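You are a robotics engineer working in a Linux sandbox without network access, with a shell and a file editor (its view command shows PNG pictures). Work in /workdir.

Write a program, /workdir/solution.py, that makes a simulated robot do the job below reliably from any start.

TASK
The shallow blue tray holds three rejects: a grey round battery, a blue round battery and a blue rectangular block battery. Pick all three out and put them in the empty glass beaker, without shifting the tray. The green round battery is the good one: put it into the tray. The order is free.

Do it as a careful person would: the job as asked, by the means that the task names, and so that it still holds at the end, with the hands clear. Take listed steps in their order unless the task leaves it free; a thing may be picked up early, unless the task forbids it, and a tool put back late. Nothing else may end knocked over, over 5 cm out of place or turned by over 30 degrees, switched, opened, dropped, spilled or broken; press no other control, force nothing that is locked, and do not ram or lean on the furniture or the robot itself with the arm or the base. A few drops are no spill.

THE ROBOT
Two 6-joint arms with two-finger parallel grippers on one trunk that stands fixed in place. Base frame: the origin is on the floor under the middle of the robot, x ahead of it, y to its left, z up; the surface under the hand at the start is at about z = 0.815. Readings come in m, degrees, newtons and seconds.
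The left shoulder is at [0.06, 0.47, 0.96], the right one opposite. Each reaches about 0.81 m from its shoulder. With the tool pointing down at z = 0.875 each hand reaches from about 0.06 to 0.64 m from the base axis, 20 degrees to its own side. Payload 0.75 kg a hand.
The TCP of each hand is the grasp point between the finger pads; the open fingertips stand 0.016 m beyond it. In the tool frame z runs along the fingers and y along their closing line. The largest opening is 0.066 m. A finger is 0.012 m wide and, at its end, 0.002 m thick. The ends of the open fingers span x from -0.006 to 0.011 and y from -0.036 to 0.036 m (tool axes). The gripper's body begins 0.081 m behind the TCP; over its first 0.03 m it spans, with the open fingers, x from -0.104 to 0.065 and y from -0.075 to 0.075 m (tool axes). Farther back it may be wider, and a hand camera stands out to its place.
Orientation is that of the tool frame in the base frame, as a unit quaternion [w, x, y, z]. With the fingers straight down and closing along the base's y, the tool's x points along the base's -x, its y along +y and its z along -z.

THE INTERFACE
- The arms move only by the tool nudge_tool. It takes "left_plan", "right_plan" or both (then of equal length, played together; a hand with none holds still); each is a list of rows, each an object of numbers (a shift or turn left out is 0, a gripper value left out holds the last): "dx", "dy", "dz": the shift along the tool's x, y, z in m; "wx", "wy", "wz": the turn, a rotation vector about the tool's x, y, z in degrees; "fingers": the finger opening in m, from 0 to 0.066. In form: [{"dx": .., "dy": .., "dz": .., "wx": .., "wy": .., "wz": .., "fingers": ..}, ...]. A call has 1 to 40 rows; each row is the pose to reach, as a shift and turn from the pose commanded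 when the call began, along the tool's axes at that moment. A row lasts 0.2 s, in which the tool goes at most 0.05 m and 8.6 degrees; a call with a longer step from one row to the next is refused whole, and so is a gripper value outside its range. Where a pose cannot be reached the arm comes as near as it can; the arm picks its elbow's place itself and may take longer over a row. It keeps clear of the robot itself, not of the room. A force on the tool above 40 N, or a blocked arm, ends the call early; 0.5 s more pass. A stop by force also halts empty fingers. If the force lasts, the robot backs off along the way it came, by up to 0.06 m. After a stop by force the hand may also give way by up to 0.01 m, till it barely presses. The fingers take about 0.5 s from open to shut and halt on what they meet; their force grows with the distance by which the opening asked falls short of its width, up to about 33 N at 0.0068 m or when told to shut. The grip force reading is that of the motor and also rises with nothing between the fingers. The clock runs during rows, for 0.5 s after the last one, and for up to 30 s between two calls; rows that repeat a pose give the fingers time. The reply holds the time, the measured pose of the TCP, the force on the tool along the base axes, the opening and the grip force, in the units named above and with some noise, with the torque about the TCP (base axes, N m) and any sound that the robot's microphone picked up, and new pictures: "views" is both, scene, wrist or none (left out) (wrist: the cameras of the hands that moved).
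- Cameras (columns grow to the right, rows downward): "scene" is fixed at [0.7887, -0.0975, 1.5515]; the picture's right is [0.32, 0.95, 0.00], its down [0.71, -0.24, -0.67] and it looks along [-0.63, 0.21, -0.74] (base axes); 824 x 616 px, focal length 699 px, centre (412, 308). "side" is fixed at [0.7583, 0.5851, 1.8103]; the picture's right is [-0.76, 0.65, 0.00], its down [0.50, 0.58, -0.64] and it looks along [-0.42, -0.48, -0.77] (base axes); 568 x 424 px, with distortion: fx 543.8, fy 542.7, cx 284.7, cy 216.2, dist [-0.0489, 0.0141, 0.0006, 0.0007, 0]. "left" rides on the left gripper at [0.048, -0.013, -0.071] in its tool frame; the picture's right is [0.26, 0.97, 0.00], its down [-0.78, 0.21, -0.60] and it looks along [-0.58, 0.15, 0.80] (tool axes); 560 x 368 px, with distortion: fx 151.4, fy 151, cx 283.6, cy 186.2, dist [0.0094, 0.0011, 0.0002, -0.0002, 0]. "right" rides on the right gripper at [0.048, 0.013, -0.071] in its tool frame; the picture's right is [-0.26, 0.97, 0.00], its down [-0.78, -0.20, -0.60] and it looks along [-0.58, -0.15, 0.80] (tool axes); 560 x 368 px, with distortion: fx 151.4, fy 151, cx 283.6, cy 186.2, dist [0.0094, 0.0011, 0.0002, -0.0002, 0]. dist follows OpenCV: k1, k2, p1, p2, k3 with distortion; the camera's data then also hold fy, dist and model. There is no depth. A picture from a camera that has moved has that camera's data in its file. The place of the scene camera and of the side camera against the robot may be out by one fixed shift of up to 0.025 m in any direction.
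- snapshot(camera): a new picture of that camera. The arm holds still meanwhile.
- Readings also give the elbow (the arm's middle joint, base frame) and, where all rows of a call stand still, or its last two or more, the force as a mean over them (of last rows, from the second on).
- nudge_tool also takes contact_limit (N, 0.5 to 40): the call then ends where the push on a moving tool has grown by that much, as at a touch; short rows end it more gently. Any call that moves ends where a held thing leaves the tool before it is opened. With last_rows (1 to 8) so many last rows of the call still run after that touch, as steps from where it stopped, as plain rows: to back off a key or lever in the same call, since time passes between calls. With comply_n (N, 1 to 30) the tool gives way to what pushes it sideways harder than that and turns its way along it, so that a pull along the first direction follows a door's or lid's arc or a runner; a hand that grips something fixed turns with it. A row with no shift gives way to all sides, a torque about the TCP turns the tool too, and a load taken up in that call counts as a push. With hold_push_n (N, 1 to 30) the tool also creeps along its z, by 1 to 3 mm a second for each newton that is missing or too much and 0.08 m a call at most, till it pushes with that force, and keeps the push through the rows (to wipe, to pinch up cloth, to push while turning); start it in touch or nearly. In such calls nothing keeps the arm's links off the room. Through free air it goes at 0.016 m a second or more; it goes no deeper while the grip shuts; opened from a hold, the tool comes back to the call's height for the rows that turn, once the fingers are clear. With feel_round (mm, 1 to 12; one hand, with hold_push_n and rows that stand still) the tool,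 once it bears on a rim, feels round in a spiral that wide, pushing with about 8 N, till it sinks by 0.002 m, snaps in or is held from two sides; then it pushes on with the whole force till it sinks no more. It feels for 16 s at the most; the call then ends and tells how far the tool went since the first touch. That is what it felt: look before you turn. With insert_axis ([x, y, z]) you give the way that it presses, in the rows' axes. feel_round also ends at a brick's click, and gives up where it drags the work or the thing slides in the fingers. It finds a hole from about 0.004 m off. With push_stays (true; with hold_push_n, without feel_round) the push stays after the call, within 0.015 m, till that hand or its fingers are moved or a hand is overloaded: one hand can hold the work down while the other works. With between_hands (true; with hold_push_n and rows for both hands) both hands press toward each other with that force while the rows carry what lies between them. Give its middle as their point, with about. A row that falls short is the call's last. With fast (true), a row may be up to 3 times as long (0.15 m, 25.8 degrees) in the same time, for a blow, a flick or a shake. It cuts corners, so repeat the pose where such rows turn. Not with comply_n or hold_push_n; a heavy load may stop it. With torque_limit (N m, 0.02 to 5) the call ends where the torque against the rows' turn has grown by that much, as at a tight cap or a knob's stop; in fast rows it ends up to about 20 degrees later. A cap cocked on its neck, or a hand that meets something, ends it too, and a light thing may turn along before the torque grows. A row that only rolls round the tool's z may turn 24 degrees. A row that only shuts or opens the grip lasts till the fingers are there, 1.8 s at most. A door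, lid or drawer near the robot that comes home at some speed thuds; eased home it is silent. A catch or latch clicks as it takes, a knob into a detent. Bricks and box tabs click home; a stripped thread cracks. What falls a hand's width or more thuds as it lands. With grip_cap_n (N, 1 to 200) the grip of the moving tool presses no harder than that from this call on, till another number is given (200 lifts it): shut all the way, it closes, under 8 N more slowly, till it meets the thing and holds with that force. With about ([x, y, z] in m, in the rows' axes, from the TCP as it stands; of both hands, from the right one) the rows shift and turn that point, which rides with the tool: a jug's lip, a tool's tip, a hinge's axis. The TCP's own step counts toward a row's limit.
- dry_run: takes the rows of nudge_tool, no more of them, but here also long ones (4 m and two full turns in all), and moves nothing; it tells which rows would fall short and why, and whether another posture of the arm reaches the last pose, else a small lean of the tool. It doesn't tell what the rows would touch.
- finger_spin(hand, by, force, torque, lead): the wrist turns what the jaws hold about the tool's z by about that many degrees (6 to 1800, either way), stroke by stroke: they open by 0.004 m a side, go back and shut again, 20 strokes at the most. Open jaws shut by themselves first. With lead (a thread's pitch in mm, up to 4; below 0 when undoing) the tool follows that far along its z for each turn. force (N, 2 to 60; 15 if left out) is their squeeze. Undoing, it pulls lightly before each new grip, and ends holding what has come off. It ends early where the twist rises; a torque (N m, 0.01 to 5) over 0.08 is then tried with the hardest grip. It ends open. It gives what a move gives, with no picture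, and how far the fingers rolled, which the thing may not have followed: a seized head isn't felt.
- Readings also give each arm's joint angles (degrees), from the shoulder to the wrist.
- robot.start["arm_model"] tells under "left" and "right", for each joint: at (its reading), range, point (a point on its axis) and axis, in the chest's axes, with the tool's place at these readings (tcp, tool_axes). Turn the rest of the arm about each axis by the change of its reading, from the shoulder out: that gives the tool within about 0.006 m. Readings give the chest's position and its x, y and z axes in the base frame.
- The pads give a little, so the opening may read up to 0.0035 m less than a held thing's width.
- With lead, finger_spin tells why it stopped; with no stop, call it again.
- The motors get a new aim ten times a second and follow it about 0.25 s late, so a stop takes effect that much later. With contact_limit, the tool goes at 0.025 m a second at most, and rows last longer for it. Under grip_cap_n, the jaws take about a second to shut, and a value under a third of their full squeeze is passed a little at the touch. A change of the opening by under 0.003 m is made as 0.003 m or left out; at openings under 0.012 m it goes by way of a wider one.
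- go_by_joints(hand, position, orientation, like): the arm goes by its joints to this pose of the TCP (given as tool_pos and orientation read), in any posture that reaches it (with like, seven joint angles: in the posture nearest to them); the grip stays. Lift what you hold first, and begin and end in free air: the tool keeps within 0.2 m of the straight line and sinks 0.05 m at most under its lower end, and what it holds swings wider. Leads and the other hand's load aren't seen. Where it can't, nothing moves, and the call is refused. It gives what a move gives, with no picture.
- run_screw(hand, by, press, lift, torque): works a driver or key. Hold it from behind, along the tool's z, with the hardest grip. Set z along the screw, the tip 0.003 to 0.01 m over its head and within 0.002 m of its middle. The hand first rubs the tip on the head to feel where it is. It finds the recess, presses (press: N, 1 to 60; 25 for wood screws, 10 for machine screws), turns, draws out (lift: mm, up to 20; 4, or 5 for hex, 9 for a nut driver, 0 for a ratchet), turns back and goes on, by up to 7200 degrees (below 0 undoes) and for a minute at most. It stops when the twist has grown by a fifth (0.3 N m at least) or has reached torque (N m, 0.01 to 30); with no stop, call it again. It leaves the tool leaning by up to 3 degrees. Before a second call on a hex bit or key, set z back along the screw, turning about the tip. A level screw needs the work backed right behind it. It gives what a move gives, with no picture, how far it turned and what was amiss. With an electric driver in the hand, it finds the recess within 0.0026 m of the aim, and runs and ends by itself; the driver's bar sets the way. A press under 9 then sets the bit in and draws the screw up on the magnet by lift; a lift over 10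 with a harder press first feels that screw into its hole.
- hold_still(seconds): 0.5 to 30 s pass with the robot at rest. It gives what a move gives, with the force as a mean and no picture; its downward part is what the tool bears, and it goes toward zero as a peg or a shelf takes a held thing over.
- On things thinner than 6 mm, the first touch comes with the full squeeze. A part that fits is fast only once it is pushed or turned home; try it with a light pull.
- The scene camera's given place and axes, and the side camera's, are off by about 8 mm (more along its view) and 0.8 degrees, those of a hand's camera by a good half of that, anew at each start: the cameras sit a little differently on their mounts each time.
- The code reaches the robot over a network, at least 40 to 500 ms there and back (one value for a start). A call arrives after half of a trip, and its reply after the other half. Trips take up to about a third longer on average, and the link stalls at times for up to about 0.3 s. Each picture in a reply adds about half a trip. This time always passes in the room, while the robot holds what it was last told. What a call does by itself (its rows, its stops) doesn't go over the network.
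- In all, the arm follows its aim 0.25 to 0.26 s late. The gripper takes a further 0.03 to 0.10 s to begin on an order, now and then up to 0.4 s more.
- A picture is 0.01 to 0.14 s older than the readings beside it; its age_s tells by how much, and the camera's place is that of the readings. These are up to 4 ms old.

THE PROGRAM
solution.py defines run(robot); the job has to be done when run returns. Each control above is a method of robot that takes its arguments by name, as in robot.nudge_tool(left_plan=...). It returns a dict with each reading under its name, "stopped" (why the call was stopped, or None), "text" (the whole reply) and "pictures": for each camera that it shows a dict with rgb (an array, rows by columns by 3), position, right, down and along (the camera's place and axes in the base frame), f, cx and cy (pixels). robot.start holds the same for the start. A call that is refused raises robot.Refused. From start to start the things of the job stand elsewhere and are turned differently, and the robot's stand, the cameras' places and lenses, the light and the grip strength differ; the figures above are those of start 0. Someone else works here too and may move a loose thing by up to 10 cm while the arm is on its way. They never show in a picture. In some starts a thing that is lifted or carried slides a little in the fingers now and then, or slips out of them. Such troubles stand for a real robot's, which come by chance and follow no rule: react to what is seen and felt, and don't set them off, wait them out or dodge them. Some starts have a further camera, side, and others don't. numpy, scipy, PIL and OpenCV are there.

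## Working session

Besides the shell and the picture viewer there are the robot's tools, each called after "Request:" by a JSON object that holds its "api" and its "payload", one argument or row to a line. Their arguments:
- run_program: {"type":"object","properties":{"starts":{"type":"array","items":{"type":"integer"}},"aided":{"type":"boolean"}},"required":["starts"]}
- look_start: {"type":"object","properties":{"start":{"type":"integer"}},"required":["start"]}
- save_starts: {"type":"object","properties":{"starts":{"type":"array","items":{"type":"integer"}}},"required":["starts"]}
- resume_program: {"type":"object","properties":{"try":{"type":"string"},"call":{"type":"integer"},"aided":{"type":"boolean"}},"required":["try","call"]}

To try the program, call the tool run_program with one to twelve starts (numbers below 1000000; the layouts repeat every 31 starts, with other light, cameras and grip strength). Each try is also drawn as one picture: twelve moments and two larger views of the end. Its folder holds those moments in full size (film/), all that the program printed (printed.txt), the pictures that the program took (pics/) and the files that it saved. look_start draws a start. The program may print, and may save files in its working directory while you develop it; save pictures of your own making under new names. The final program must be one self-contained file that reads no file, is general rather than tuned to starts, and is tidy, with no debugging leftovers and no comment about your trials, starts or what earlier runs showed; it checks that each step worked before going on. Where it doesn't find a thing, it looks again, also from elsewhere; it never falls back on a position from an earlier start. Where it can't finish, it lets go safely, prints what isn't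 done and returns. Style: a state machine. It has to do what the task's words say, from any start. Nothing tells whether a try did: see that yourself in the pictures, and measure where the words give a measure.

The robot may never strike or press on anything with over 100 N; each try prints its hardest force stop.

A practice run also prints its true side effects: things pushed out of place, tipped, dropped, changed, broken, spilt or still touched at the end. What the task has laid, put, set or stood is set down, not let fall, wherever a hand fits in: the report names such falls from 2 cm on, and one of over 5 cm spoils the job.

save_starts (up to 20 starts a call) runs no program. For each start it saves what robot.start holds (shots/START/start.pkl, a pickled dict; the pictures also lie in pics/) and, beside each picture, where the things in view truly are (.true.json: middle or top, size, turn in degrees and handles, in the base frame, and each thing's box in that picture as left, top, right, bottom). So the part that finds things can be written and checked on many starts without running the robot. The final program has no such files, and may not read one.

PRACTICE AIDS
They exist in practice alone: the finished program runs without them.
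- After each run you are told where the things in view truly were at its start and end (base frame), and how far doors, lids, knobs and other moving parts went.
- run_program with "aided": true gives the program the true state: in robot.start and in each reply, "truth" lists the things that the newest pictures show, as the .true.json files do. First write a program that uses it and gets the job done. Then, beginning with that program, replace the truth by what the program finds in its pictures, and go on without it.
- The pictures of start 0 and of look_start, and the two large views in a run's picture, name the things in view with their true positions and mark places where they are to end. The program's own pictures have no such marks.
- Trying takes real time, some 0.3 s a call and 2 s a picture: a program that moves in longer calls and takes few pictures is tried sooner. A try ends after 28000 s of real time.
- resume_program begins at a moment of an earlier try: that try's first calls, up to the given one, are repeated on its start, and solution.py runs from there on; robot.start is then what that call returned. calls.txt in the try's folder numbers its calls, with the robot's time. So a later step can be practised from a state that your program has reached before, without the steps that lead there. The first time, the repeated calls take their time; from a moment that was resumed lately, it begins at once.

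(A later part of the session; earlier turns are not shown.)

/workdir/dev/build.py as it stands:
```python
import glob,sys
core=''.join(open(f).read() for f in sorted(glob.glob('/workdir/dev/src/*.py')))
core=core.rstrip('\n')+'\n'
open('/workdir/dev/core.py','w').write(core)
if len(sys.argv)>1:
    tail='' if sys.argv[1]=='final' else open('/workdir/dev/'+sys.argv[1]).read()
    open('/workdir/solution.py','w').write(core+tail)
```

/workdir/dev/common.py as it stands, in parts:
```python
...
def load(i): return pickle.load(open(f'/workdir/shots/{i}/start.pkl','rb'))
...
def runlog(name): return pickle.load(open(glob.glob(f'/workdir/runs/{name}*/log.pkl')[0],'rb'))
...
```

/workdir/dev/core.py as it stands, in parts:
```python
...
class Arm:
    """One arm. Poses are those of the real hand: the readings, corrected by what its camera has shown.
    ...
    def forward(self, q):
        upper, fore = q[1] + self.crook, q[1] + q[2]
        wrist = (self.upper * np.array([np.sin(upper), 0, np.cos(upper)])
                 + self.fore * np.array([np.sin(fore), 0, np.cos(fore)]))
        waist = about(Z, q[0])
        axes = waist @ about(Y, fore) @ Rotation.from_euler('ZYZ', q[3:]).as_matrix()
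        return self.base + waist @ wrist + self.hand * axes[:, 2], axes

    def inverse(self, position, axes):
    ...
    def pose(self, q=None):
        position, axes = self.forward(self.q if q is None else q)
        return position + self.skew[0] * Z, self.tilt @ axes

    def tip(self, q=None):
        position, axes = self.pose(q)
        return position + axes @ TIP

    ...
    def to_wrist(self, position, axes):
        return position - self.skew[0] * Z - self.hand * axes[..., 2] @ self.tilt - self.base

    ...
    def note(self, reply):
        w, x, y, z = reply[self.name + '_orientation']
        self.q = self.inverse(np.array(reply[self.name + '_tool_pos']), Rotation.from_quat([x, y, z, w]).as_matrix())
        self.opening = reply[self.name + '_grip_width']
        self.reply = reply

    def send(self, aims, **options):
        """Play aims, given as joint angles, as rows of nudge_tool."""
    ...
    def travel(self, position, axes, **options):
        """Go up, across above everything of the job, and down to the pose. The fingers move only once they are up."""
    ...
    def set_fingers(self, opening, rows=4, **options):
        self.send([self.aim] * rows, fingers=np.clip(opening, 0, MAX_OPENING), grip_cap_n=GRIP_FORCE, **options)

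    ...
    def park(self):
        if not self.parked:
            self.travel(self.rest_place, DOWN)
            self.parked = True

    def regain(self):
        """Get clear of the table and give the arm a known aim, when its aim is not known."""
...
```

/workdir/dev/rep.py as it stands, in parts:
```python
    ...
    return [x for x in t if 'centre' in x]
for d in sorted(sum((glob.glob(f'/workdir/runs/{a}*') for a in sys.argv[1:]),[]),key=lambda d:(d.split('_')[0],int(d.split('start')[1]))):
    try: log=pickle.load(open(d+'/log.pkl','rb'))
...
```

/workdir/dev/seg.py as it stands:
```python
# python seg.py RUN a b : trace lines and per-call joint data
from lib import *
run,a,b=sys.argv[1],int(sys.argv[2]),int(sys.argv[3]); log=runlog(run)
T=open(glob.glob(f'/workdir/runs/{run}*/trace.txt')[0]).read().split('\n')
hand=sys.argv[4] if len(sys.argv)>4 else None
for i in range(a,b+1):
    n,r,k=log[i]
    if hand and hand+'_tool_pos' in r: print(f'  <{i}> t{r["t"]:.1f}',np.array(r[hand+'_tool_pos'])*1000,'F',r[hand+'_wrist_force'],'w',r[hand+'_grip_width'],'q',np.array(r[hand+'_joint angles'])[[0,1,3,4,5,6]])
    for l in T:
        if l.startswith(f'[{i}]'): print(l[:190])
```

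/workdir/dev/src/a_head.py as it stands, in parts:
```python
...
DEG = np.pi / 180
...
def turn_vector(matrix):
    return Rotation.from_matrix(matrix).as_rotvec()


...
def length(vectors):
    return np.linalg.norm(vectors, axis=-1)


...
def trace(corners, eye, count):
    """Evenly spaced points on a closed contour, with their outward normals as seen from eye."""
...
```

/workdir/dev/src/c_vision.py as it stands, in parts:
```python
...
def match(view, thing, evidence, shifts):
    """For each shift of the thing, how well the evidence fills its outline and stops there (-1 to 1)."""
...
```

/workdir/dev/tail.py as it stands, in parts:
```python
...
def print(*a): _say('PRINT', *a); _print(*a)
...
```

```bash
cd /workdir/dev; cat > tau.py <<'EOF'
from lib import *
class R: pass
def taus(run,hand,a,b):
    log=runlog(run); r=R(); r.start=log[0][1]; arm=C.Arm(r,hand)
    for i in range(a,b+1):
        n,rp,k=log[i]
        if hand+'_tool_pos' not in rp: continue
        arm.note(rp); p,A=arm.forward(arm.q); J=[]
        for j in range(6):
            p2,A2=arm.forward(arm.q+1e-6*np.eye(6)[j]); J.append(np.r_[p2-p,C.turn_vector(A2@A.T)]/1e-6)
        t=np.array(J)@np.r_[rp[hand+'_wrist_force'],rp[hand+'_torque']]
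        aim=k.get('aim')
        print(i,'q',np.round(arm.q/C.DEG,2).tolist(),'tau',np.round(-t,2).tolist(),'span',round(C.length(arm.to_wrist(p,A))*1000,1), '' if aim is None else np.round((aim-arm.q)/C.DEG,2).tolist())
if __name__=='__main__': taus(sys.argv[1],sys.argv[2],int(sys.argv[3]),int(sys.argv[4]))
EOF
python tau.py 013_start13 left 39 48; python tau.py 013_start13 left 56 64;  python tau.py 013_start11 left 107 113; python - <<'EOF'
import pickle
log=pickle.load(open('/workdir/runs/013_start13/log.pkl','rb'))
for i in (45,46,47): print(log[i][1]['text'][:900]); print()
print(log[0][1]['arm_model']['left']['range'])
EOF
```

```text
39 q [-45.51, 53.95, 35.63, -7.08, 74.1, 136.39] tau [-0.09, 4.07, 3.04, 0.07, 1.14, 0.02] span 592.1 
40 q [-45.31, 56.82, 36.39, -8.21, 74.85, 136.82] tau [0.25, -0.54, -2.81, -0.15, -3.09, -0.0] span 591.3 
41 q [-45.13, 58.26, 36.09, -8.43, 72.37, 137.3] tau [0.88, -1.83, -4.57, 0.08, -4.54, 0.03] span 591.6 
42 q [-45.57, 58.2, 36.74, -8.23, 72.95, 136.82] tau [0.2, -0.55, -2.43, -0.08, -2.48, -0.03] span 590.9 
43 q [-45.84, 58.32, 36.66, -8.05, 71.73, 136.73] tau [-0.92, 3.56, 3.54, -0.02, 2.02, -0.0] span 591.0 
44 q [-45.82, 58.16, 37.06, -8.07, 72.49, 137.05] tau [0.45, -0.48, -1.84, 0.07, -1.77, 0.03] span 590.5 
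45 q [-45.82, 58.14, 37.15, -8.08, 72.43, 137.06] tau [0.51, 2.68, 1.72, 0.32, 0.37, 0.06] span 590.4 
46 q [-45.77, 58.24, 38.13, -8.14, 71.86, 137.36] tau [0.35, -1.42, -3.03, -0.13, -2.59, -0.02] span 589.2 
47 q [-45.73, 58.17, 36.7, -8.18, 72.96, 137.33] tau [0.66, -4.55, -6.18, -0.28, -4.59, -0.06] span 590.9 
48 q [-45.69, 58.33, 35.56, -8.24, 73.52, 137.16] tau [0.44, -4.54, -5.0, -0.25, -3.24, -0.03] span 592.2 
56 q [-45.87, 57.35, 35.92, -5.95, 72.83, 127.21] tau [-0.79, 3.28, 3.55, -0.09, 2.22, -0.02] span 591.8 
57 q [-46.08, 58.44, 35.57, -5.8, 72.58, 127.15] tau [0.54, -2.55, -5.21, 0.09, -4.68, -0.02] span 592.2 
58 q [-46.07, 59.11, 35.47, -5.94, 72.41, 127.22] tau [0.36, 0.78, -0.76, -0.0, -1.51, -0.01] span 592.3 
59 q [-46.07, 59.63, 34.75, -5.79, 73.12, 127.15] tau [0.61, -3.77, -7.06, 0.06, -6.27, -0.02] span 593.1 
60 q [-46.05, 59.79, 34.43, -5.89, 73.36, 127.29] tau [0.29, -1.22, -3.33, 0.07, -3.39, 0.01] span 593.4 
61 q [-46.11, 59.58, 35.69, -5.73, 72.31, 127.19] tau [-0.1, 3.64, 3.81, 0.18, 2.3, 0.02] span 592.1 
62 q [-46.1, 59.63, 35.61, -5.76, 72.66, 127.18] tau [0.29, -2.31, -3.92, 0.0, -3.23, 0.03] span 592.2 
63 q [-46.06, 59.65, 35.92, -5.76, 72.18, 127.26] tau [-0.85, 2.61, 4.27, -0.02, 3.47, 0.0] span 591.8 
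64 q [-46.09, 59.6, 36.15, -5.76, 72.14, 127.13] tau [0.05, -1.44, 0.28, -0.01, 1.27, 0.0] span 591.5 
107 q [-41.31, 52.42, 43.22, 6.86, 75.6, 47.49] tau [-0.82, -2.3, -5.3, 0.03, -4.75, -0.01] span 582.4 
108 q [-41.5, 54.06, 43.34, 7.53, 73.5, 47.02] tau [-0.66, 0.97, -0.93, -0.06, -1.75, 0.01] span 582.2 
109 q [-41.51, 54.71, 43.65, 7.47, 73.12, 46.93] tau [-0.39, 0.12, -2.18, -0.12, -2.47, -0.01] span 581.8 
110 q [-41.52, 55.12, 43.5, 7.62, 73.2, 46.88] tau [-0.62, -0.35, -2.29, -0.04, -2.24, -0.02] span 582.0 
111 q [-41.49, 55.25, 42.48, 7.34, 73.99, 46.99] tau [-0.09, -0.39, -1.61, 0.09, -1.53, 0.07] span 583.5 
112 q [-41.53, 55.22, 42.69, 7.47, 73.93, 46.91] tau [-0.06, -3.76, -5.32, 0.18, -3.6, -0.01] span 583.2 
113 q [-41.53, 55.19, 42.74, 7.59, 73.77, 46.95] tau [-0.13, 0.63, 3.12, -0.07, 2.96, 0.02] span 583.1 
t: 120.6
left_tool_pos: [0.4784, 0.0013, 0.847]
left_orientation: [0.124, 0.992, -0.011, 0.028]
left_wrist_force: [1.1, -2.5, 4.3]
left_torque: [0.21, 0.23, 0.02]
left_grip_width: 0.0267
left_grasp_force: 0.1
left_joint angles: [45.8, 58.3, 0.0, 36.9, 8.1, 72.6, -137.2]
left_elbow: [0.26, 0.2652, 1.0671]
right_tool_pos: [0.2767, -0.424, 1.0897]
right_orientation: [0.021, 0.002, 1.0, 0.005]
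right_wrist_force: [5.1, 2.3, 0.5]
right_torque: [0.08, -0.07, -0.04]
right_grip_width: 0.0659
right_grasp_force: 0.0
right_joint angles: [12.0, -27.3, 0.0, 110.5, 0.0, 94.4, 12.1]
right_elbow: [-0.0231, -0.4881, 1.254]
left joints allow a turn about the tool's z of: [30.0, -310.0]
chest position: [0.0002, 0.0, 0.9601]
chest axes: [[1.0, 0.0, 0.0], [0.0, 1.0, 0.0], [0.0, 0.0, 1.0]]

t: 121.9
left_tool_pos: [0.4773, 0.0031, 0.8405]
left_orientation: [0.121, 0.992, -0.012, 0.025]
left_wrist_force: [-10.3, 10.6, 0.1]
left_torque: [-0.14, -0.27, 0.04]
left_grip_width: 0.0267
left_grasp_force: 0.1
left_joint angles: [45.8, 58.3, 0.0, 38.1, 8.1, 71.9, -137.4]
left_elbow: [0.26, 0.2652, 1.0671]
right_tool_pos: [0.2767, -0.4241, 1.0898]
right_orientation: [0.021, 0.002, 1.0, 0.005]
right_wrist_force: [5.4, 1.9, 0.1]
right_torque: [0.08, -0.05, -0.03]
right_grip_width: 0.0659
right_grasp_force: 0.0
right_joint angles: [12.0, -27.3, 0.0, 110.5, 0.0, 94.4, 12.1]
right_elbow: [-0.0231, -0.4881, 1.254]
left joints allow a turn about the tool's z of: [30.0, -310.0]
chest position: [0.0002, 0.0, 0.9601]
chest axes: [[1.0, 0.0, 0.0], [0.0, 1.0, 0.0], [0.0, 0.0, 1.0]]

t: 123.0
left_tool_pos: [0.4787, 0.0017, 0.849]
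left_orientation: [0.124, 0.992, -0.013, 0.027]
left_wrist_force: [-16.9, 17.3, -3.4]
left_torque: [-0.1, -0.29, 0.01]
left_grip_width: 0.0267
left_grasp_force: 0.1
left_joint angles: [45.7, 58.3, 0.0, 36.5, 8.1, 73.1, -137.4]
left_elbow: [0.26, 0.2652, 1.0671]
right_tool_pos: [0.2767, -0.4241, 1.0898]
right_orientation: [0.021, 0.002, 1.0, 0.005]
right_wrist_force: [4.2, 1.1, 1.2]
right_torque: [0.05, -0.08, 0.01]
right_grip_width: 0.0659
right_grasp_force: 0.1
right_joint angles: [12.0, -27.3, 0.0, 110.5, 0.0, 94.4, 12.1]
right_elbow: [-0.0231, -0.4881, 1.254]
left joints allow a turn about the tool's z of: [30.0, -310.0]
chest position: [0.0002, 0.0, 0.9601]
chest axes: [[1.0, 0.0, 0.0], [0.0, 1.0, 0.0], [0.0, 0.0, 1.0]]

[[-175.0, 175.0], [-104.0, 70.0], [0.0, 0.0], [2.0, 178.0], [-175.0, 175.0], [-105.0, 126.0], [-175.0, 175.0]]
```

```bash
cd /workdir/dev; cat probe_fine.py | head -50; ls /workdir/runs/012_start1; head -c 5000 /workdir/runs/012_start1/printed.txt
```

```text
def run(robot):
    np.set_printoptions(suppress=True, precision=2, linewidth=200)
    out = []
    arm = Arm(robot, 'right'); arm.regain()
    Arm(robot, 'left').regain()
    def say(tag):
        r = arm.reply; j = np.array(r['right_joint angles'])[[0, 1, 3, 4, 5, 6]]
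        out.append(f"{tag:6} aim {arm.aim[[1,2,4]] / DEG} j {j[[0,1,2,4]]} z {arm.tip_height*1000:.1f} F {np.array(r.get('right_mean force', [0,0,0])).round(0)}")
    for pos, pitch in (([0.443, -0.051, 0.93], 14), ([0.54, 0.0, 0.93], 36)):
        axes = tool_axes(42 * DEG, pitch * DEG, 0)
        arm.travel(np.array(pos), axes); say('travel')
        arm.creep(np.array(pos) - 0.02 * Z, axes); say('creep')
        for k in range(3):
            arm.send([arm.aim] * 2); say('zero')
        for k in range(10):
            arm.send([arm.aim + 0.15 * DEG * np.eye(6)[1]] * 2); say('sh+')
        for k in range(5):
            arm.send(list(np.linspace(arm.aim, arm.aim + 0.3 * DEG * np.eye(6)[1], 5)[1:]) + [arm.aim + 0.3 * DEG * np.eye(6)[1]] * 2); say('slow')
        for k in range(4):
            arm.send([arm.aim + 0.3 * DEG * (-1) ** k * np.eye(6)[0]] * 2); say('waist')
        for k in range(4):
            arm.send([arm.aim + 0.4 * DEG * (-1) ** k * np.eye(6)[4]] * 2); say('wrist')
    open('probe.txt', 'w').write('\n'.join(out))
calls.txt
film
film.png
pics
printed.txt
probe.txt
solution.py
```

```bash
cd /workdir/dev; cut -c1-90 /workdir/runs/012_start1/probe.txt
```

```text
travel aim [35.14 63.05 67.16] j [47.9 35.  63.7 67.1] z 916.5 F [3. 4. 6.]
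creep  aim [37.54 63.05 66.14] j [47.9 37.9 63.8 66.2] z 887.7 F [-13. -14.  -2.]
zero   aim [37.54 63.05 66.14] j [47.9 37.9 63.7 66.2] z 887.8 F [-13. -16.  -2.]
zero   aim [37.54 63.05 66.14] j [47.9 38.  63.6 66.2] z 887.9 F [-12. -14.  -2.]
zero   aim [37.54 63.05 66.14] j [48.  38.  63.6 66.3] z 887.9 F [-11. -13.  -1.]
sh+    aim [37.69 63.05 66.14] j [48.  38.  63.6 66.3] z 887.8 F [0 0 0]
sh+    aim [37.84 63.05 66.14] j [48.  38.4 63.5 66.3] z 884.6 F [0 0 0]
sh+    aim [37.99 63.05 66.14] j [48.  38.4 63.5 66.1] z 884.4 F [0 0 0]
sh+    aim [38.14 63.05 66.14] j [48.1 38.8 63.4 66.3] z 880.8 F [0 0 0]
sh+    aim [38.29 63.05 66.14] j [48.1 38.9 63.3 66.3] z 880.9 F [0 0 0]
sh+    aim [38.44 63.05 66.14] j [48.1 38.9 63.3 66.3] z 880.7 F [0 0 0]
sh+    aim [38.59 63.05 66.14] j [48.1 38.9 63.5 65.8] z 879.5 F [0 0 0]
sh+    aim [38.74 63.05 66.14] j [48.1 39.3 63.6 66.4] z 875.1 F [0 0 0]
sh+    aim [38.89 63.05 66.14] j [48.1 39.3 63.5 66.4] z 875.1 F [0 0 0]
sh+    aim [39.04 63.05 66.14] j [48.1 39.4 63.5 66.3] z 874.9 F [0 0 0]
slow   aim [39.34 63.05 66.14] j [48.2 39.6 63.5 66.1] z 872.4 F [-5. -7.  2.]
slow   aim [39.64 63.05 66.14] j [48.2 39.8 63.5 66.1] z 870.3 F [-2. -4.  3.]
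slow   aim [39.94 63.05 66.14] j [48.2 40.2 63.5 66.1] z 866.6 F [ -8. -10.   1.]
slow   aim [40.24 63.05 66.14] j [48.2 40.4 63.5 66.1] z 864.3 F [-3. -4.  3.]
slow   aim [40.54 63.05 66.14] j [48.2 40.8 63.5 66.1] z 860.2 F [-6. -7.  2.]
waist  aim [40.54 63.05 66.14] j [48.4 41.1 63.5 66.4] z 857.9 F [0 0 0]
waist  aim [40.54 63.05 66.14] j [48.4 41.2 63.4 66.4] z 857.4 F [0 0 0]
waist  aim [40.54 63.05 66.14] j [48.4 41.2 63.4 66.4] z 857.6 F [0 0 0]
waist  aim [40.54 63.05 66.14] j [48.4 41.2 63.2 66.5] z 858.1 F [0 0 0]
wrist  aim [40.54 63.05 66.54] j [48.4 41.2 63.2 66.6] z 858.2 F [0 0 0]
wrist  aim [40.54 63.05 66.14] j [48.4 41.3 63.1 66.7] z 858.3 F [0 0 0]
wrist  aim [40.54 63.05 66.54] j [48.3 41.3 63.1 66.7] z 858.3 F [0 0 0]
wrist  aim [40.54 63.05 66.14] j [48.3 41.3 63.1 66.6] z 858.2 F [0 0 0]
travel aim [45.32 50.86 47.15] j [44.8 46.  50.5 47.6] z 915.5 F [5. 5. 6.]
creep  aim [47.11 50.86 46.82] j [44.9 47.9 50.7 47.2] z 891.2 F [ -9. -10.   2.]
zero   aim [47.11 50.86 46.82] j [44.9 47.9 50.7 47.2] z 891.1 F [-11. -11.   1.]
zero   aim [47.11 50.86 46.82] j [44.9 48.  50.7 47.2] z 890.9 F [-10. -10.   1.]
zero   aim [47.11 50.86 46.82] j [44.9 48.  50.7 47.2] z 890.8 F [ -9. -10.   1.]
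sh+    aim [47.26 50.86 46.82] j [44.9 48.  50.7 47.1] z 890.7 F [0 0 0]
sh+    aim [47.41 50.86 46.82] j [44.9 48.1 50.9 47.3] z 887.6 F [0 0 0]
sh+    aim [47.56 50.86 46.82] j [44.9 48.3 50.9 47.3] z 885.8 F [0 0 0]
sh+    aim [47.71 50.86 46.82] j [44.9 48.3 50.8 47.3] z 885.7 F [0 0 0]
sh+    aim [47.86 50.86 46.82] j [45.  48.4 51.1 46.9] z 884.2 F [0 0 0]
sh+    aim [48.01 50.86 46.82] j [45.  48.4 51.1 47. ] z 883.4 F [0 0 0]
sh+    aim [48.16 50.86 46.82] j [45.  48.6 51.1 47. ] z 880.3 F [0 0 0]
sh+    aim [48.31 50.86 46.82] j [45.  48.7 51.1 46.9] z 880.1 F [0 0 0]
sh+    aim [48.46 50.86 46.82] j [45.  49.1 51.2 46.8] z 874.5 F [0 0 0]
sh+    aim [48.61 50.86 46.82] j [45.  49.2 51.2 46.9] z 874.2 F [0 0 0]
slow   aim [48.91 50.86 46.82] j [45.  49.6 51.3 47. ] z 867.6 F [-21. -22.  -2.]
slow   aim [49.21 50.86 46.82] j [45.  49.7 51.3 46.9] z 867.1 F [3. 3. 5.]
slow   aim [49.51 50.86 46.82] j [45.  50.  51.2 47.2] z 863.1 F [-10. -10.   1.]
slow   aim [49.81 50.86 46.82] j [45.  50.3 51.2 47. ] z 859.9 F [-8. -8.  2.]
slow   aim [50.11 50.86 46.82] j [45.  50.6 51.2 46.9] z 857.3 F [-2. -2.  5.]
waist  aim [50.11 50.86 46.82] j [45.3 50.8 51.2 46.9] z 854.9 F [0 0 0]
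waist  aim [50.11 50.86 46.82] j [45.3 51.  51.1 46.9] z 853.3 F [0 0 0]
waist  aim [50.11 50.86 46.82] j [45.3 51.1 51.  46.9] z 853.3 F [0 0 0]
waist  aim [50.11 50.86 46.82] j [45.3 51.1 50.9 46.9] z 853.2 F [0 0 0]
wrist  aim [50.11 50.86 47.22] j [45.2 51.1 50.7 47.7] z 852.7 F [0 0 0]
wrist  aim [50.11 50.86 46.82] j [45.2 51.2 50.7 47.7] z 852.5 F [0 0 0]
wrist  aim [50.11 50.86 47.22] j [45.2 51.2 50.6 47.4] z 853.0 F [0 0 0]
wrist  aim [50.11 50.86 46.82] j [45.1 51.3 50.7 47.1] z 852.3 F [0 0 0]
```

```bash
cd /workdir/dev; cat > probe_fine.py <<'EOF'


def run(robot):
    np.set_printoptions(suppress=True, precision=2, linewidth=200)
    out = []
    arm = Arm(robot, 'left'); arm.regain()
    other = Arm(robot, 'right'); other.regain(); other.park()
    S = np.eye(6)[1] * DEG
    def say(tag):
        r = arm.reply; j = np.array(r['left_joint angles'])[[0, 1, 3, 4, 5, 6]]
        p, A = arm.forward(arm.q); w = p - arm.hand * A[:, 2]; F = np.array(r.get('left_mean force', r['left_wrist_force'])); t = []
        for k in (1, 2):
            p2, A2 = arm.forward(arm.q + 1e-6 * np.eye(6)[k]); t.append(-F @ (p2 - arm.hand * A2[:, 2] - w) / 1e-6)
        out.append(f"{tag:6} aim {arm.aim[[1,2,4]] / DEG} j {j[[1,2,4]]} z {arm.tip()[2]*1000:.1f} tau {np.array(t).round(1)}")
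    q = np.array([-45.8, 50, 36.5, -8, 80, 137]) * DEG
    arm.travel(*arm.pose(q)); say('travel')
    for rows in (2, 8):
        arm.send(list(np.linspace(arm.aim, arm.aim - 5 * S, 4)[1:]) + [arm.aim - 5 * S] * rows); say('up5')
        arm.send([arm.aim] * 4); say('zero')
        arm.send(list(np.linspace(arm.aim, arm.aim + 3.5 * S, 4)[1:]) + [arm.aim + 3.5 * S] * rows); say('down3')
        arm.send([arm.aim] * 4); say('zero')
        for k in range(8):
            arm.send([arm.aim + 0.2 * S] * rows); say(f'sh+{rows}')
        arm.send([arm.aim - 1.0 * S] * (rows - 1)); say('ease')
        for k in range(2):
            arm.send([arm.aim] * 4); say('zero')
        arm.set_fingers(0.013); say('shut')
        arm.set_fingers(0.027); say('open')
    open('probe.txt', 'w').write('\n'.join(out))
EOF
python build.py probe_fine.py
```

```text
(no output)
```

Request:
{"api": "run_program", "payload": {
  "starts": [13],
  "aided": true
}}

```text
start 13: the program ran to its end; ended at 85 s after 39 calls; force stops 0; side effects: none; picture: runs/014_start13/film.png
truly, at the start (base frame, m): block battery middle [0.499, 0.037, 0.843], turned 0.0 degrees; lab beaker middle [0.38, -0.028, 0.862], turned 166.0 degrees; rechargeable battery middle [0.49, -0.034, 0.826], turned 0.0 degrees; rechargeable battery middle [0.49, -0.002, 0.826], turned 0.0 degrees; rechargeable battery middle [0.34, -0.185, 0.822], turned -163.0 degrees; battery tray top [0.49, 0.0, 0.818], turned -90.0 degrees; cross screwdriver middle [0.55, -0.23, 0.83], turned -84.0 degrees; battery tray middle [0.49, 0.0, 0.824], turned -90.0 degrees; tester spring contact middle [0.571, 0.107, 0.841], slid to -0.0 (shut 0.0, open 0.004); battery tester middle [0.62, 0.1, 0.829], turned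 -98.0 degrees; test key middle [0.642, 0.097, 0.844], slid to -0.0 (shut 0.0, open 0.002); failed print middle [0.66, -0.13, 0.823], turned -90.0 degrees
truly, at the end (base frame, m): block battery middle [0.499, 0.037, 0.843], turned 0.0 degrees; lab beaker middle [0.38, -0.028, 0.862], turned 166.0 degrees; rechargeable battery middle [0.49, -0.034, 0.826], turned 0.0 degrees; rechargeable battery middle [0.49, -0.002, 0.826], turned 0.0 degrees; rechargeable battery middle [0.34, -0.185, 0.822], turned -163.0 degrees; battery tray top [0.49, 0.0, 0.818], turned -90.0 degrees; battery tray middle [0.49, 0.0, 0.824], turned -90.0 degrees; tester spring contact middle [0.571, 0.107, 0.841], slid to -0.0 (shut 0.0, open 0.004); battery tester middle [0.62, 0.1, 0.829], turned -98.0 degrees; test key middle [0.642, 0.097, 0.844], slid to -0.0 (shut 0.0, open 0.002); failed print middle [0.66, -0.13, 0.823], turned -90.0 degrees; cross screwdriver middle [0.55, -0.23, 0.83], turned -84.0 degrees; right spring contact middle [0.661, 0.232, 0.841], slid to -0.0 (shut 0.0, open 0.004); printed gear middle [0.67, -0.2, 0.826], turned -90.0 degrees; left spring contact middle [0.661, 0.268, 0.841], slid to -0.0 (shut 0.0, open 0.004); marker pen middle [0.75, -0.13, 0.824], turned -70.0 degrees
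truly, parts that move: tester spring contact slides from 0 (shut) to 4 (open) mm: -0 at the start, -0 to -0 on the way, -0 at the end; test key slides from 0 (shut) to 2 (open) mm: -0 at the start, -0 to -0 on the way, -0 at the end; right spring contact slides from 0 (shut) to 4 (open) mm: -0 at the start, -0 to -0 on the way, -0 at the end; left spring contact slides from 0 (shut) to 4 (open) mm: -0 at the start, -0 to -0 on the way, -0 at the end
```

```bash
cd /workdir/dev; python build.py tail.py; cat /workdir/runs/014_start13/probe.txt
```

```text
travel aim [49.6  36.35 79.82] j [50.3 36.1 79.9] z 917.8 tau [2.3 1.6]
up5    aim [44.6  36.35 79.82] j [47.8 36.7 80.1] z 941.2 tau [-4.3 -2.2]
zero   aim [44.6  36.35 79.82] j [47.7 36.6 80.1] z 941.9 tau [-4.3 -2.2]
down3  aim [48.1  36.35 79.82] j [48.5 36.6 79.8] z 933.9 tau [2.2 1.1]
zero   aim [48.1  36.35 79.82] j [48.5 36.7 79.8] z 933.3 tau [2.4 1.3]
sh+2   aim [48.3  36.35 79.82] j [48.5 37.4 79.2] z 929.0 tau [1.7 1.6]
sh+2   aim [48.5  36.35 79.82] j [49.1 37.  79.5] z 925.2 tau [ 1.9 -0.9]
sh+2   aim [48.7  36.35 79.82] j [49.4 36.5 80.1] z 923.6 tau [ 1.9 -0.5]
sh+2   aim [48.9  36.35 79.82] j [49.5 37.5 79.3] z 918.3 tau [ 1.8 -1.1]
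sh+2   aim [49.1  36.35 79.82] j [49.5 37.4 79.5] z 918.9 tau [ 1.6 -1.3]
sh+2   aim [49.3  36.35 79.82] j [49.5 37.3 79.3] z 919.1 tau [2.3 1.5]
sh+2   aim [49.5  36.35 79.82] j [50.  37.2 79.4] z 914.6 tau [ 2.2 -1.1]
sh+2   aim [49.7  36.35 79.82] j [50.3 36.8 80. ] z 913.3 tau [2.1 0. ]
ease   aim [48.7  36.35 79.82] j [50.3 36.7 80. ] z 913.8 tau [-1.  -1.2]
zero   aim [48.7  36.35 79.82] j [50.3 36.7 80. ] z 914.1 tau [-0.7 -0.9]
zero   aim [48.7  36.35 79.82] j [50.3 36.6 80. ] z 914.4 tau [-0.5 -0.7]
shut   aim [48.7  36.35 79.82] j [50.2 37.  79.5] z 913.1 tau [-1.   0.1]
open   aim [48.7  36.35 79.82] j [50.2 37.  79.5] z 913.0 tau [-1.3  0.2]
up5    aim [43.7  36.35 79.82] j [46.9 36.2 80.3] z 953.7 tau [-4.  -2.1]
zero   aim [43.7  36.35 79.82] j [46.8 36.1 80.3] z 954.8 tau [-3.8 -1.8]
down3  aim [47.2  36.35 79.82] j [48.1 35.9 80.4] z 942.8 tau [ 2.4 -0.1]
zero   aim [47.2  36.35 79.82] j [48.1 35.8 80.4] z 942.6 tau [2.5 0.2]
sh+8   aim [47.4  36.35 79.82] j [48.1 36.5 79.7] z 938.8 tau [1.4 1.5]
sh+8   aim [47.6  36.35 79.82] j [48.3 36.4 80.1] z 937.3 tau [ 2.  -0.4]
sh+8   aim [47.8  36.35 79.82] j [48.3 37.2 79.5] z 932.4 tau [1.1 1.4]
sh+8   aim [48.   36.35 79.82] j [48.3 37.2 79.5] z 932.2 tau [ 1.8 -0.5]
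sh+8   aim [48.2  36.35 79.82] j [49.2 35.9 80.5] z 930.5 tau [1.9 0.4]
sh+8   aim [48.4  36.35 79.82] j [49.2 36.7 79.8] z 925.8 tau [0.7 1.3]
sh+8   aim [48.6  36.35 79.82] j [49.2 36.7 79.9] z 925.8 tau [ 1.9 -1. ]
sh+8   aim [48.8  36.35 79.82] j [49.2 37.4 79.3] z 921.6 tau [1.2 1.5]
ease   aim [47.8  36.35 79.82] j [49.3 35.6 80.8] z 930.5 tau [ 1.  -0.8]
zero   aim [47.8  36.35 79.82] j [49.3 35.6 80.8] z 930.7 tau [ 0.8 -0.5]
zero   aim [47.8  36.35 79.82] j [49.3 35.6 80.8] z 930.8 tau [ 0.8 -0.4]
shut   aim [47.8  36.35 79.82] j [49.3 35.5 80.8] z 930.9 tau [ 1.  -0.1]
open   aim [47.8  36.35 79.82] j [49.3 35.5 80.8] z 931.0 tau [ 1.1 -0.1]
```

```bash
cd /workdir/dev; head -c 1500 /workdir/runs/014_start13/calls.txt; cat > t_q.py <<'EOF'
from lib import *
import re,itertools
from scipy.spatial.transform import Rotation as Ro
class R: pass
r=R(); r.start=runlog('013_start13')[0][1]; arm=C.Arm(r,'left'); D=C.DEG
rows=[]
for l in open('/workdir/runs/014_start13/probe.txt'):
    v=[float(x) for x in re.findall(r'-?\d+\.?\d*',l[6:])]
    if l.startswith(('zero','shut','open')): continue
    rows.append(v)
rows=np.array(rows); obs=rows[:,4]+rows[:,8]/4
print(obs.round(2).tolist(), obs.std())
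best=[]
for w,f,t in itertools.product((-.12,.12),(-.15,.12),(-.2,.15)):
    P=[arm.forward(np.array([-45.8+w,v[0],v[1],-8+f,v[2],137+t])*D) for v in rows]
    p=np.array([a for a,_ in P]); A=np.array([a for _,a in P])
    for mode in ('pos','quat','both'):
        B=Ro.from_quat(Ro.from_matrix(A).as_quat().round(3)).as_matrix() if mode!='pos' else A
        e=arm.inverse(p.round(3) if mode!='quat' else p,B)[:,2]/D
        best.append((round((e-obs).std(),2),mode,w,f,t,round(e.std(),2)))
print(sorted(best)[:6])
EOF
python t_q.py
```

```text
1 1.1 s go_by_joints
2 2.4 s go_by_joints
3 6.3 s nudge_tool
4 15.2 s nudge_tool
5 17.6 s nudge_tool
6 19.5 s nudge_tool
7 21.2 s nudge_tool
8 23.1 s nudge_tool
9 24.8 s nudge_tool
10 26.1 s nudge_tool
11 27.4 s nudge_tool
12 28.9 s nudge_tool
13 30.2 s nudge_tool
14 31.5 s nudge_tool
15 32.8 s nudge_tool
16 34.1 s nudge_tool
17 35.5 s nudge_tool
18 36.7 s nudge_tool
19 38.4 s nudge_tool
20 40.1 s nudge_tool
21 43.4 s nudge_tool
22 45.3 s nudge_tool
23 48.4 s nudge_tool
24 50.1 s nudge_tool
25 53.2 s nudge_tool
26 54.9 s nudge_tool
27 57.4 s nudge_tool
28 59.9 s nudge_tool
29 62.4 s nudge_tool
30 64.9 s nudge_tool
31 67.5 s nudge_tool
32 70.0 s nudge_tool
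33 72.5 s nudge_tool
34 75.0 s nudge_tool
35 77.3 s nudge_tool
36 79.0 s nudge_tool
37 80.7 s nudge_tool
38 82.8 s nudge_tool
39 84.7 s nudge_tool
[36.5, 36.15, 36.88, 37.8, 36.78, 36.38, 37.22, 37.07, 37.67, 36.93, 36.8, 36.4, 35.68, 35.88, 36.88, 36.3, 37.55, 37.08, 36.0, 37.03, 36.45, 37.78, 35.4] 0.6423738318818549
[(np.float64(0.62), 'both', -0.12, -0.15, 0.15, np.float64(0.21)), (np.float64(0.62), 'pos', -0.12, -0.15, -0.2, np.float64(0.18)), (np.float64(0.62), 'pos', -0.12, -0.15, 0.15, np.float64(0.18)), (np.float64(0.64), 'both', -0.12, -0.15, -0.2, np.float64(0.23)), (np.float64(0.64), 'quat', -0.12, -0.15, 0.15, np.float64(0.08)), (np.float64(0.64), 'quat', 0.12, 0.12, 0.15, np.float64(0.07))]
```

```bash
cd /workdir/dev; python seg.py 013_start2 43 50 left | grep -v "refine\|accept\|held"; python seg.py 013_start2 56 80 right | grep -v "refine\|accept\|held" | grep "^\["; python - <<'EOF'
import pickle,glob,collections,re
c=collections.Counter()
for d in glob.glob('/workdir/runs/01[13]*/log.pkl'):
    log=pickle.load(open(d,'rb'))
    for i,(n,r,k) in enumerate(log):
        for l in r.get('text','').split('\n'):
            if not re.match(r'(t:|left_|right_|chest|left joints|right joints)',l): c[re.sub(r'[-\d.]+','#',l)[:110]]+=1
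for k,v in c.most_common(20): print(v,k)
EOF
```

```text
  <43> t102.0 [580.9  -1.  843.2] F [-6.4, 6.0, 3.5] w 0.0271 q [ 45.9  62.6  35.4 -17.7  48.9  47.5]
  <44> t102.9 [581.3  -1.1 844. ] F [-9.4, 10.0, 1.0] w 0.0271 q [ 45.9  62.6  35.4 -17.9  48.9  47.5]
[44]   sink left 0.5 off [0.8 1.  0.5] lag [-2.2  -0.13] 
  <45> t105.5 [581.4  -1.2 844.1] F [-12.4, 11.8, 1.2] w 0.013 q [ 45.8  62.6  35.3 -17.7  48.9  47.5]
  <46> t106.9 [582.1  -0.8 845.3] F [-6.1, 7.7, -3.9] w 0.013 q [ 45.8  62.6  35.1 -18.   49.1  47.6]
  <47> t108.2 [582.1  -0.9 845. ] F [24.7, -27.4, -3.5] w 0.013 q [ 45.9  62.6  35.2 -18.   49.   47.7]
  <48> t109.4 [582.2  -1.7 848.7] F [26.6, -27.6, -4.8] w 0.013 q [ 45.8  62.4  34.9 -17.3  49.2  47. ]
[48]   lift lag [-0.02 -3.53  0.15  0.52 -0.39 -0.45]
[48] == GRASP -> CARRY left blue battery t 109 w 0.013  [('battery', [0.59, 0.0, 0.824]), ('lab bea', [0.457, 0.096, 0.862])]
  <49> t114.8 [458.7  89.9 965. ] F [-5.9, 3.7, 1.4] w 0.013 q [43.4 46.3 35.9  0.6 99.1 23.4]
[49]   travel left [455.  89. 983.] miss [  3.9   0.9 -19.5] lag [-0.29 -3.33  1.53  0.03 -1.07 -0.28] [1 1 1 0 0 1]
[49] == CARRY -> RELEASE left blue battery t 115 w 0.013 cost 0.5 lean 0 roll 0 
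  <50> t116.4 [455.8  92.5 948.1] F [-4.0, 3.9, 1.7] w 0.013 q [ 43.4  48.2  35.8   0.5 100.2  23.4]
[50]   creep 0.05178661833131742 off [-2.4  2.8 42.7] lean 5.1 lag [-0.25 -2.93  1.6   0.34 -0.89 -0.3 ] [0 1 1 1 1 0]
[61]   lift lag [ 0.14 -5.24  0.69 -0.2  -0.74 -0.1 ]
[61] == RELEASE -> VERIFY left blue battery t 131 w 0.0199  [('battery', [0.59, 0.0, 0.824]), ('lab bea', [0.459, 0.091, 0.862])]
[63]   travel left [ 457.  140. 1037.] miss [ 0.1 -1.7 -5.6] lag [ 0.27 -4.79  0.67 -0.3  -0.86 -0.26] [1 0 1 0 0 0]
[63] == VERIFY -> CHOOSE left blue battery t 139 w 0.066  [('battery', [0.59, 0.0, 0.824]), ('lab bea', [0.458, 0.093, 0.862])]
[64]   travel left [ 280.  423. 1085.] miss [ 2.4 -2.2  0.1] lag [ 1.58 -3.1   0.56 -1.08 -0.18  1.4 ] [1 0 1 1 1 1]
[64] == CHOOSE -> APPROACH right grey battery t 144 w 0.066 cost 9.9 lean 36 roll 5 
[65]   travel right [581. -37. 901.] miss [-1.3  2.1 -5. ] lag [-0.09 -1.51  1.26 -0.46 -1.06  0.24] [1 1 1 0 0 1]
[65] == APPROACH -> GRASP right grey battery t 151 w 0.0269  
[66]   creep 0.028 off [ 1.1  0.6 31.3] lean 1.8 lag [ 0.05 -0.73  0.43 -0.32 -0.73  0.35] [0 1 1 1 0 1]
[67]   creep 0.012 off [ 3.  -0.2  8.5] lean 2.6 lag [ 0.17 -1.13  0.69 -0.76 -0.72  0.48] [1 1 1 0 0 1]
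[68]   line_up False off [ 1.4 -1.4  8.2] lag [ 0.17 -1.28  0.87 -0.25 -0.48  0.32] [1 1 1 0 1 1]
[69]   line_up False off [-0.7  0.4  8.3] lag [ 0.15 -1.27  0.85 -0.6  -1.29  0.66] [1 1 1 0 0 1]
[70]   line_up False off [0.8 2.3 8.5] lag [-0.01 -1.43  1.05 -0.7  -1.06  0.71] [0 1 1 0 0 1]
[78]   sink left 0.9 off [0.4 0.3 0.9] lag [-2.2  -1.43] 
96 taken
```

```bash
cd /workdir/dev; cat > probe_fine.py <<'EOF'


def run(robot):
    np.set_printoptions(suppress=True, precision=2, linewidth=200)
    out = []
    arm = Arm(robot, 'left'); arm.regain()
    other = Arm(robot, 'right'); other.regain(); other.park()
    S = np.eye(6)[1] * DEG; E = np.eye(6)[2] * DEG
    out.append(f'{arm.upper} {arm.fore} {arm.crook/DEG}')
    def say(tag):
        r = arm.reply; j = np.array(r['left_joint angles'])[[0, 1, 3, 4, 5, 6]]
        p, A = arm.forward(arm.q); w = p - arm.hand * A[:, 2]; F = np.array(r.get('left_mean force', r['left_wrist_force'])); t = []
        for k in (1, 2):
            p2, A2 = arm.forward(arm.q + 1e-6 * np.eye(6)[k]); t.append(-F @ (p2 - arm.hand * A2[:, 2] - w) / 1e-6)
        out.append(f"{tag:6} aim {arm.aim[[1,2,4]] / DEG} j {j[[1,2,4]]} z {arm.tip()[2]*1000:.1f} tau {np.array(t).round(1)} F {length(F):.0f} {r['stopped']}")
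    def go(d, tag, n=1):
        try: arm.send(list(np.linspace(arm.aim, arm.aim + d, n + 1)[1:]) + [arm.aim + d])
        except Interrupted: pass
        say(tag)
    q = np.array([-45.8, 45, 42, 17, 49, -47]) * DEG
    arm.travel(*arm.pose(q)); say('travel')
    for k in range(8):
        go(-2 * E + 1.2 * S, 'el-2')
    go(16 * E - 8.6 * S, 'back', 3)
    arm.regain(); say('regain')
    for elbow in (36, 35, 34):
        q[2] = elbow * DEG
        go(q - arm.aim - 2 * S, 'go', 6); go(2 * S, 'down', 2)
        for d in (-2, -0.7, -0.7, -0.7):
            go(d * S, 'lift', 3)
        go(8 * E + S, 'bend', 3)
        arm.regain()
    open('probe.txt', 'w').write('\n'.join(out))
EOF
python build.py probe_fine.py
```

```text
(no output)
```

Request:
{"api": "run_program", "payload": {
  "starts": [2],
  "aided": true
}}

```text
start 2: the program ran to its end; ended at 63 s after 39 calls; force stops 1, the hardest at 40 N; side effects: none; picture: runs/015_start2/film.png
truly, at the start (base frame, m): block battery middle [0.599, 0.037, 0.843], turned 0.0 degrees; lab beaker middle [0.46, 0.101, 0.862], turned -103.0 degrees; rechargeable battery middle [0.59, -0.034, 0.826], turned 0.0 degrees; rechargeable battery middle [0.59, -0.002, 0.826], turned 0.0 degrees; rechargeable battery middle [0.514, -0.226, 0.822], turned -114.0 degrees; battery tray top [0.59, 0.0, 0.818], turned -90.0 degrees; index card middle [0.47, 0.97, 0.816], turned -90.0 degrees; bead cup middle [0.71, 0.77, 0.858], turned -90.0 degrees; battery tray middle [0.59, 0.0, 0.824], turned -90.0 degrees
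truly, at the end (base frame, m): block battery middle [0.599, 0.037, 0.843], turned 0.0 degrees; lab beaker middle [0.46, 0.101, 0.862], turned -103.0 degrees; rechargeable battery middle [0.59, -0.034, 0.826], turned 0.0 degrees; rechargeable battery middle [0.59, -0.002, 0.826], turned 0.0 degrees; rechargeable battery middle [0.514, -0.226, 0.822], turned -114.0 degrees; battery tray top [0.59, 0.0, 0.818], turned -90.0 degrees; battery tray middle [0.59, 0.0, 0.824], turned -90.0 degrees; tester spring contact middle [0.671, 0.107, 0.841], slid to -0.0 (shut 0.0, open 0.004); test key middle [0.742, 0.097, 0.844], slid to -0.0 (shut 0.0, open 0.002); battery tester middle [0.72, 0.1, 0.829], turned -98.0 degrees; failed print middle [0.76, -0.13, 0.823], turned -90.0 degrees; cross screwdriver middle [0.65, -0.23, 0.83], turned -84.0 degrees; right spring contact middle [0.761, 0.232, 0.841], slid to -0.0 (shut 0.0, open 0.004); printed gear middle [0.77, -0.2, 0.826], turned -90.0 degrees; left spring contact middle [0.761, 0.268, 0.841], slid to -0.0 (shut 0.0, open 0.004); marker pen middle [0.85, -0.13, 0.824], turned -70.0 degrees
truly, parts that move: tester spring contact slides from 0 (shut) to 4 (open) mm: -0 at the start, -0 to -0 on the way, -0 at the end; test key slides from 0 (shut) to 2 (open) mm: -0 at the start, -0 to -0 on the way, -0 at the end; right spring contact slides from 0 (shut) to 4 (open) mm: -0 at the start, -0 to -0 on the way, -0 at the end; left spring contact slides from 0 (shut) to 4 (open) mm: -0 at the start, -0 to -0 on the way, -0 at the end
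```

```bash
cd /workdir/dev; python build.py tail.py; cat /workdir/runs/015_start2/probe.txt
```

```text
0.3058508460017726 0.29995724695362835 11.23033191759181
travel aim [44.6  41.2  49.18] j [45.3 41.5 49.4] z 994.5 tau [ 2.3 -1.4] F 33 None
el-2   aim [45.8  39.2  49.18] j [46.4 39.7 49.7] z 994.7 tau [ 3.1 -0.8] F 32 None
el-2   aim [47.   37.2  49.18] j [47.4 37.7 49.3] z 998.4 tau [2.  1.7] F 11 None
el-2   aim [48.2  35.2  49.18] j [49.1 35.  50.1] z 997.0 tau [ 2.  -1.1] F 35 None
el-2   aim [49.4  33.2  49.18] j [49.5 34.5 49.7] z 996.9 tau [ 3.  -0.3] F 31 None
el-2   aim [50.6  31.2  49.18] j [50.3 33.4 49. ] z 997.0 tau [ 3.1 -0.2] F 31 None
el-2   aim [51.8  29.2  49.18] j [51.5 31.5 48.5] z 998.5 tau [ 2.3 -0.3] F 28 None
el-2   aim [53.   27.2  49.18] j [52.5 29.9 48.5] z 998.1 tau [ 2.6 -0.3] F 33 None
el-2   aim [54.2  25.2  49.18] j [54.4 26.3 49.3] z 1000.3 tau [ 2.  -0.2] F 31 None
back   aim [45.6  41.2  49.18] j [47.9 42.6 48.9] z 954.6 tau [-4.3  0.8] F 37 None
regain aim [43.38 35.74 59.8 ] j [45.9 36.4 59.3] z 1001.1 tau [-4.3 -0.8] F 22 None
go     aim [43. 36. 49.] j [45.8 36.1 50.2] z 1028.6 tau [-2.7 -1.7] F 7 None
down   aim [45. 36. 49.] j [45.9 37.3 48.7] z 1022.0 tau [-0.2 -0.5] F 7 None
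lift   aim [43. 36. 49.] j [45.2 37.9 48.3] z 1026.6 tau [-4.3  0.6] F 40 None
lift   aim [42.3 36.  49. ] j [45.1 37.4 48.8] z 1030.4 tau [-4.6 -1.7] F 11 None
lift   aim [41.6 36.  49. ] j [44.9 36.1 49.4] z 1041.3 tau [-5.1 -1.9] F 13 None
lift   aim [40.9 36.  49. ] j [43.9 36.3 49.4] z 1053.1 tau [-4.3  0.3] F 39 None
bend   aim [41.9 44.  49. ] j [44.1 45.7 48.3] z 979.5 tau [-4.1  1.1] F 36 None
go     aim [43. 35. 49.] j [45.  37.6 48.4] z 1031.7 tau [-3.7 -2.1] F 7 None
down   aim [45. 35. 49.] j [45.  37.5 48.1] z 1033.5 tau [0.2 1.3] F 18 None
lift   aim [43. 35. 49.] j [44.9 36.8 48.6] z 1038.7 tau [-3.3 -1.4] F 7 None
lift   aim [42.3 35.  49. ] j [44.8 35.8 49.1] z 1046.5 tau [-3.4 -2.4] F 12 None
lift   aim [41.6 35.  49. ] j [44.6 35.6 49. ] z 1050.2 tau [-0.   1.4] F 22 stopped in row 4 (left hand): the force on the tool passed its limit at 40 N (the readings are from after the stop); the commanded pose is now the measured one
lift   aim [40.9 35.  49. ] j [44.6 35.5 49.2] z 1051.7 tau [-0.8 -1.6] F 19 None
bend   aim [41.9 43.  49. ] j [44.9 43.4 49.1] z 985.2 tau [-1.   0.7] F 15 None
go     aim [43. 34. 49.] j [45.7 35.5 48.9] z 1038.9 tau [-4.3 -0.9] F 21 None
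down   aim [45. 34. 49.] j [45.5 36.1 48.2] z 1038.5 tau [ 0.6 -0.1] F 7 None
lift   aim [43. 34. 49.] j [45.4 34.3 49.3] z 1050.7 tau [-2.9  0. ] F 25 None
lift   aim [42.3 34.  49. ] j [45.3 34.  49.6] z 1053.4 tau [-4.5 -0.4] F 32 None
lift   aim [41.6 34.  49. ] j [44.5 34.7 49.1] z 1059.5 tau [-4.8 -1. ] F 24 None
lift   aim [40.9 34.  49. ] j [43.5 35.3 48.7] z 1068.8 tau [-4.5  0.3] F 40 None
bend   aim [41.9 42.  49. ] j [43.7 43.3 48.5] z 1002.3 tau [-2.7  0.9] F 27 None
```

```bash
cd /workdir/dev; cat > t_lag.py <<'EOF'
from lib import *
import re
U=C.USUAL_LAG/C.DEG
for d in sorted(sum((glob.glob(f'/workdir/runs/{a}*') for a in sys.argv[1:]),[])):
    log=pickle.load(open(d+'/log.pkl','rb')); out=[]
    for l in open(d+'/trace.txt'):
        if '  travel' in l:
            i=int(l[1:l.index(']')]); a=[np.array(x.split(),float) for x in re.findall(r'\[([^\]]*)\]',l)[1:]]
            dev=a[2]-U[a[3].astype(int),range(6)]
            if np.linalg.norm(a[1])>11 or abs(dev[1]+0.5*dev[2])>1.1: out.append(f'{i}{l.split()[2][0]}:miss{a[1].round()} sh{dev[1]+0.5*dev[2]:.1f} el{dev[2]:.1f}')
    F=[(round(max(np.linalg.norm(r[h+'_wrist_force']) for h in ('left','right'))),i) for i,(n,r,k) in enumerate(log) if 'left_wrist_force' in r]
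    print(d[-11:],sorted(F)[::-1][:3],*out)
EOF
python t_lag.py 011 013
```

```text
/011_start0 [(35, 66), (35, 64), (33, 46)] 2l:miss[-2.  1.  7.] sh1.4 el0.5 6r:miss[-2. -1.  5.] sh1.2 el0.1 79l:miss[-1.  2.  6.] sh1.2 el0.3 85l:miss[-1.  0.  6.] sh1.2 el0.4 110r:miss[-2. -0.  5.] sh1.2 el0.2 112l:miss[-1.  1.  5.] sh1.1 el0.3
/011_start1 [(35, 17), (34, 15), (33, 88)] 2l:miss[-2. -1.  6.] sh1.2 el0.4 6r:miss[-2. -2.  5.] sh1.2 el-0.0 73r:miss[-2.  0.  6.] sh1.2 el0.3 98r:miss[-2. -0.  6.] sh1.2 el0.3
/011_start2 [(40, 50), (39, 122), (38, 74)] 2l:miss[-3.  0.  4.] sh1.2 el-0.2 12r:miss[-2.  1.  7.] sh1.2 el0.6 26l:miss[  1.   1. -11.] sh-1.2 el-0.2 78l:miss[-2.  1.  6.] sh1.2 el0.3 97r:miss[-2.  1.  5.] sh1.1 el0.1 99l:miss[-3.  1.  4.] sh1.2 el-0.2 126r:miss[-3.  0.  3.] sh1.1 el-0.3
/011_start3 [(33, 21), (32, 1), (30, 101)] 2l:miss[-1.  0.  6.] sh1.2 el0.5 80r:miss[-2. -1.  5.] sh1.1 el0.2
/011_start4 [(40, 42), (32, 20), (30, 66)] 2l:miss[-2. -0.  5.] sh1.2 el0.1 47r:miss[-0.  2. -9.] sh-1.3 el0.2 57r:miss[-1.  0.  1.] sh-1.8 el-0.5 58r:miss[ -1.  -1. -14.] sh-1.4 el-0.2 69r:miss[ 1.  1. -9.] sh-1.3 el0.0 79r:miss[-1.  0.  0.] sh-1.8 el-0.4 83r:miss[  1.   1. -11.] sh-1.3 el-0.1 85r:miss[ -1.   1. -10.] sh-1.2 el-0.1 110r:miss[ 0.  1. -3.] sh-1.8 el0.7
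/011_start5 [(37, 92), (35, 81), (32, 83)] 2l:miss[-2.  1.  5.] sh1.2 el0.2 77r:miss[-2. -0.  6.] sh1.2 el0.4
/011_start6 [(38, 41), (34, 34), (34, 21)] 6r:miss[-2.  0.  6.] sh1.2 el0.2 77l:miss[-2. -0.  6.] sh1.2 el0.4 81r:miss[-3. -2.  6.] sh1.3 el0.2 104l:miss[-2.  1.  5.] sh1.2 el0.2
/011_start7 [(34, 95), (33, 35), (31, 60)] 83r:miss[-2. -0.  5.] sh1.3 el0.1 105r:miss[-2. -0.  6.] sh1.3 el0.2 107l:miss[-2.  0.  4.] sh1.1 el0.0
013_start11 [(33, 5), (32, 116), (31, 105)] 6r:miss[-1. -1.  6.] sh1.1 el0.4 89l:miss[-2.  0.  5.] sh1.2 el0.1 93r:miss[-2. -1.  5.] sh1.1 el0.2 118l:miss[-2.  0.  6.] sh1.3 el0.3
013_start12 [(35, 48), (32, 40), (31, 114)] 2l:miss[-3.  1.  5.] sh1.2 el-0.1 6r:miss[-2.  1.  5.] sh1.3 el-0.0 62l:miss[-2.  0.  4.] sh1.1 el-0.0 116r:miss[-3. -1.  5.] sh1.3 el0.1
013_start13 [(37, 33), (35, 34), (33, 59)] 14r:miss[-2. -1.  5.] sh1.1 el0.0 35l:miss[-3.  1.  6.] sh1.3 el0.1 50l:miss[-2.  1.  5.] sh1.2 el0.1
/013_start2 [(39, 48), (37, 47), (36, 130)] 12r:miss[-2.  1.  7.] sh1.3 el0.6 49l:miss[  4.   1. -20.] sh-2.1 el1.7 63l:miss[ 0. -2. -6.] sh-2.2 el0.8 95l:miss[  3.  -0. -16.] sh-1.8 el0.4
/013_start8 [(30, 119), (30, 52), (28, 48)] 6r:miss[-1. -2.  5.] sh1.1 el0.3 89l:miss[-2. -0.  6.] sh1.2 el0.5
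/013_start9 [(36, 74), (35, 125), (35, 64)] 2l:miss[-3. -0.  4.] sh1.2 el-0.1 6r:miss[-3. -1.  6.] sh1.4 el0.2 41l:miss[-2.  0.  5.] sh1.1 el0.3 88r:miss[-3.  0.  6.] sh1.4 el0.1 98r:miss[-3. -1.  5.] sh1.2 el0.1 128r:miss[-4. -1.  6.] sh1.5 el-0.1
```

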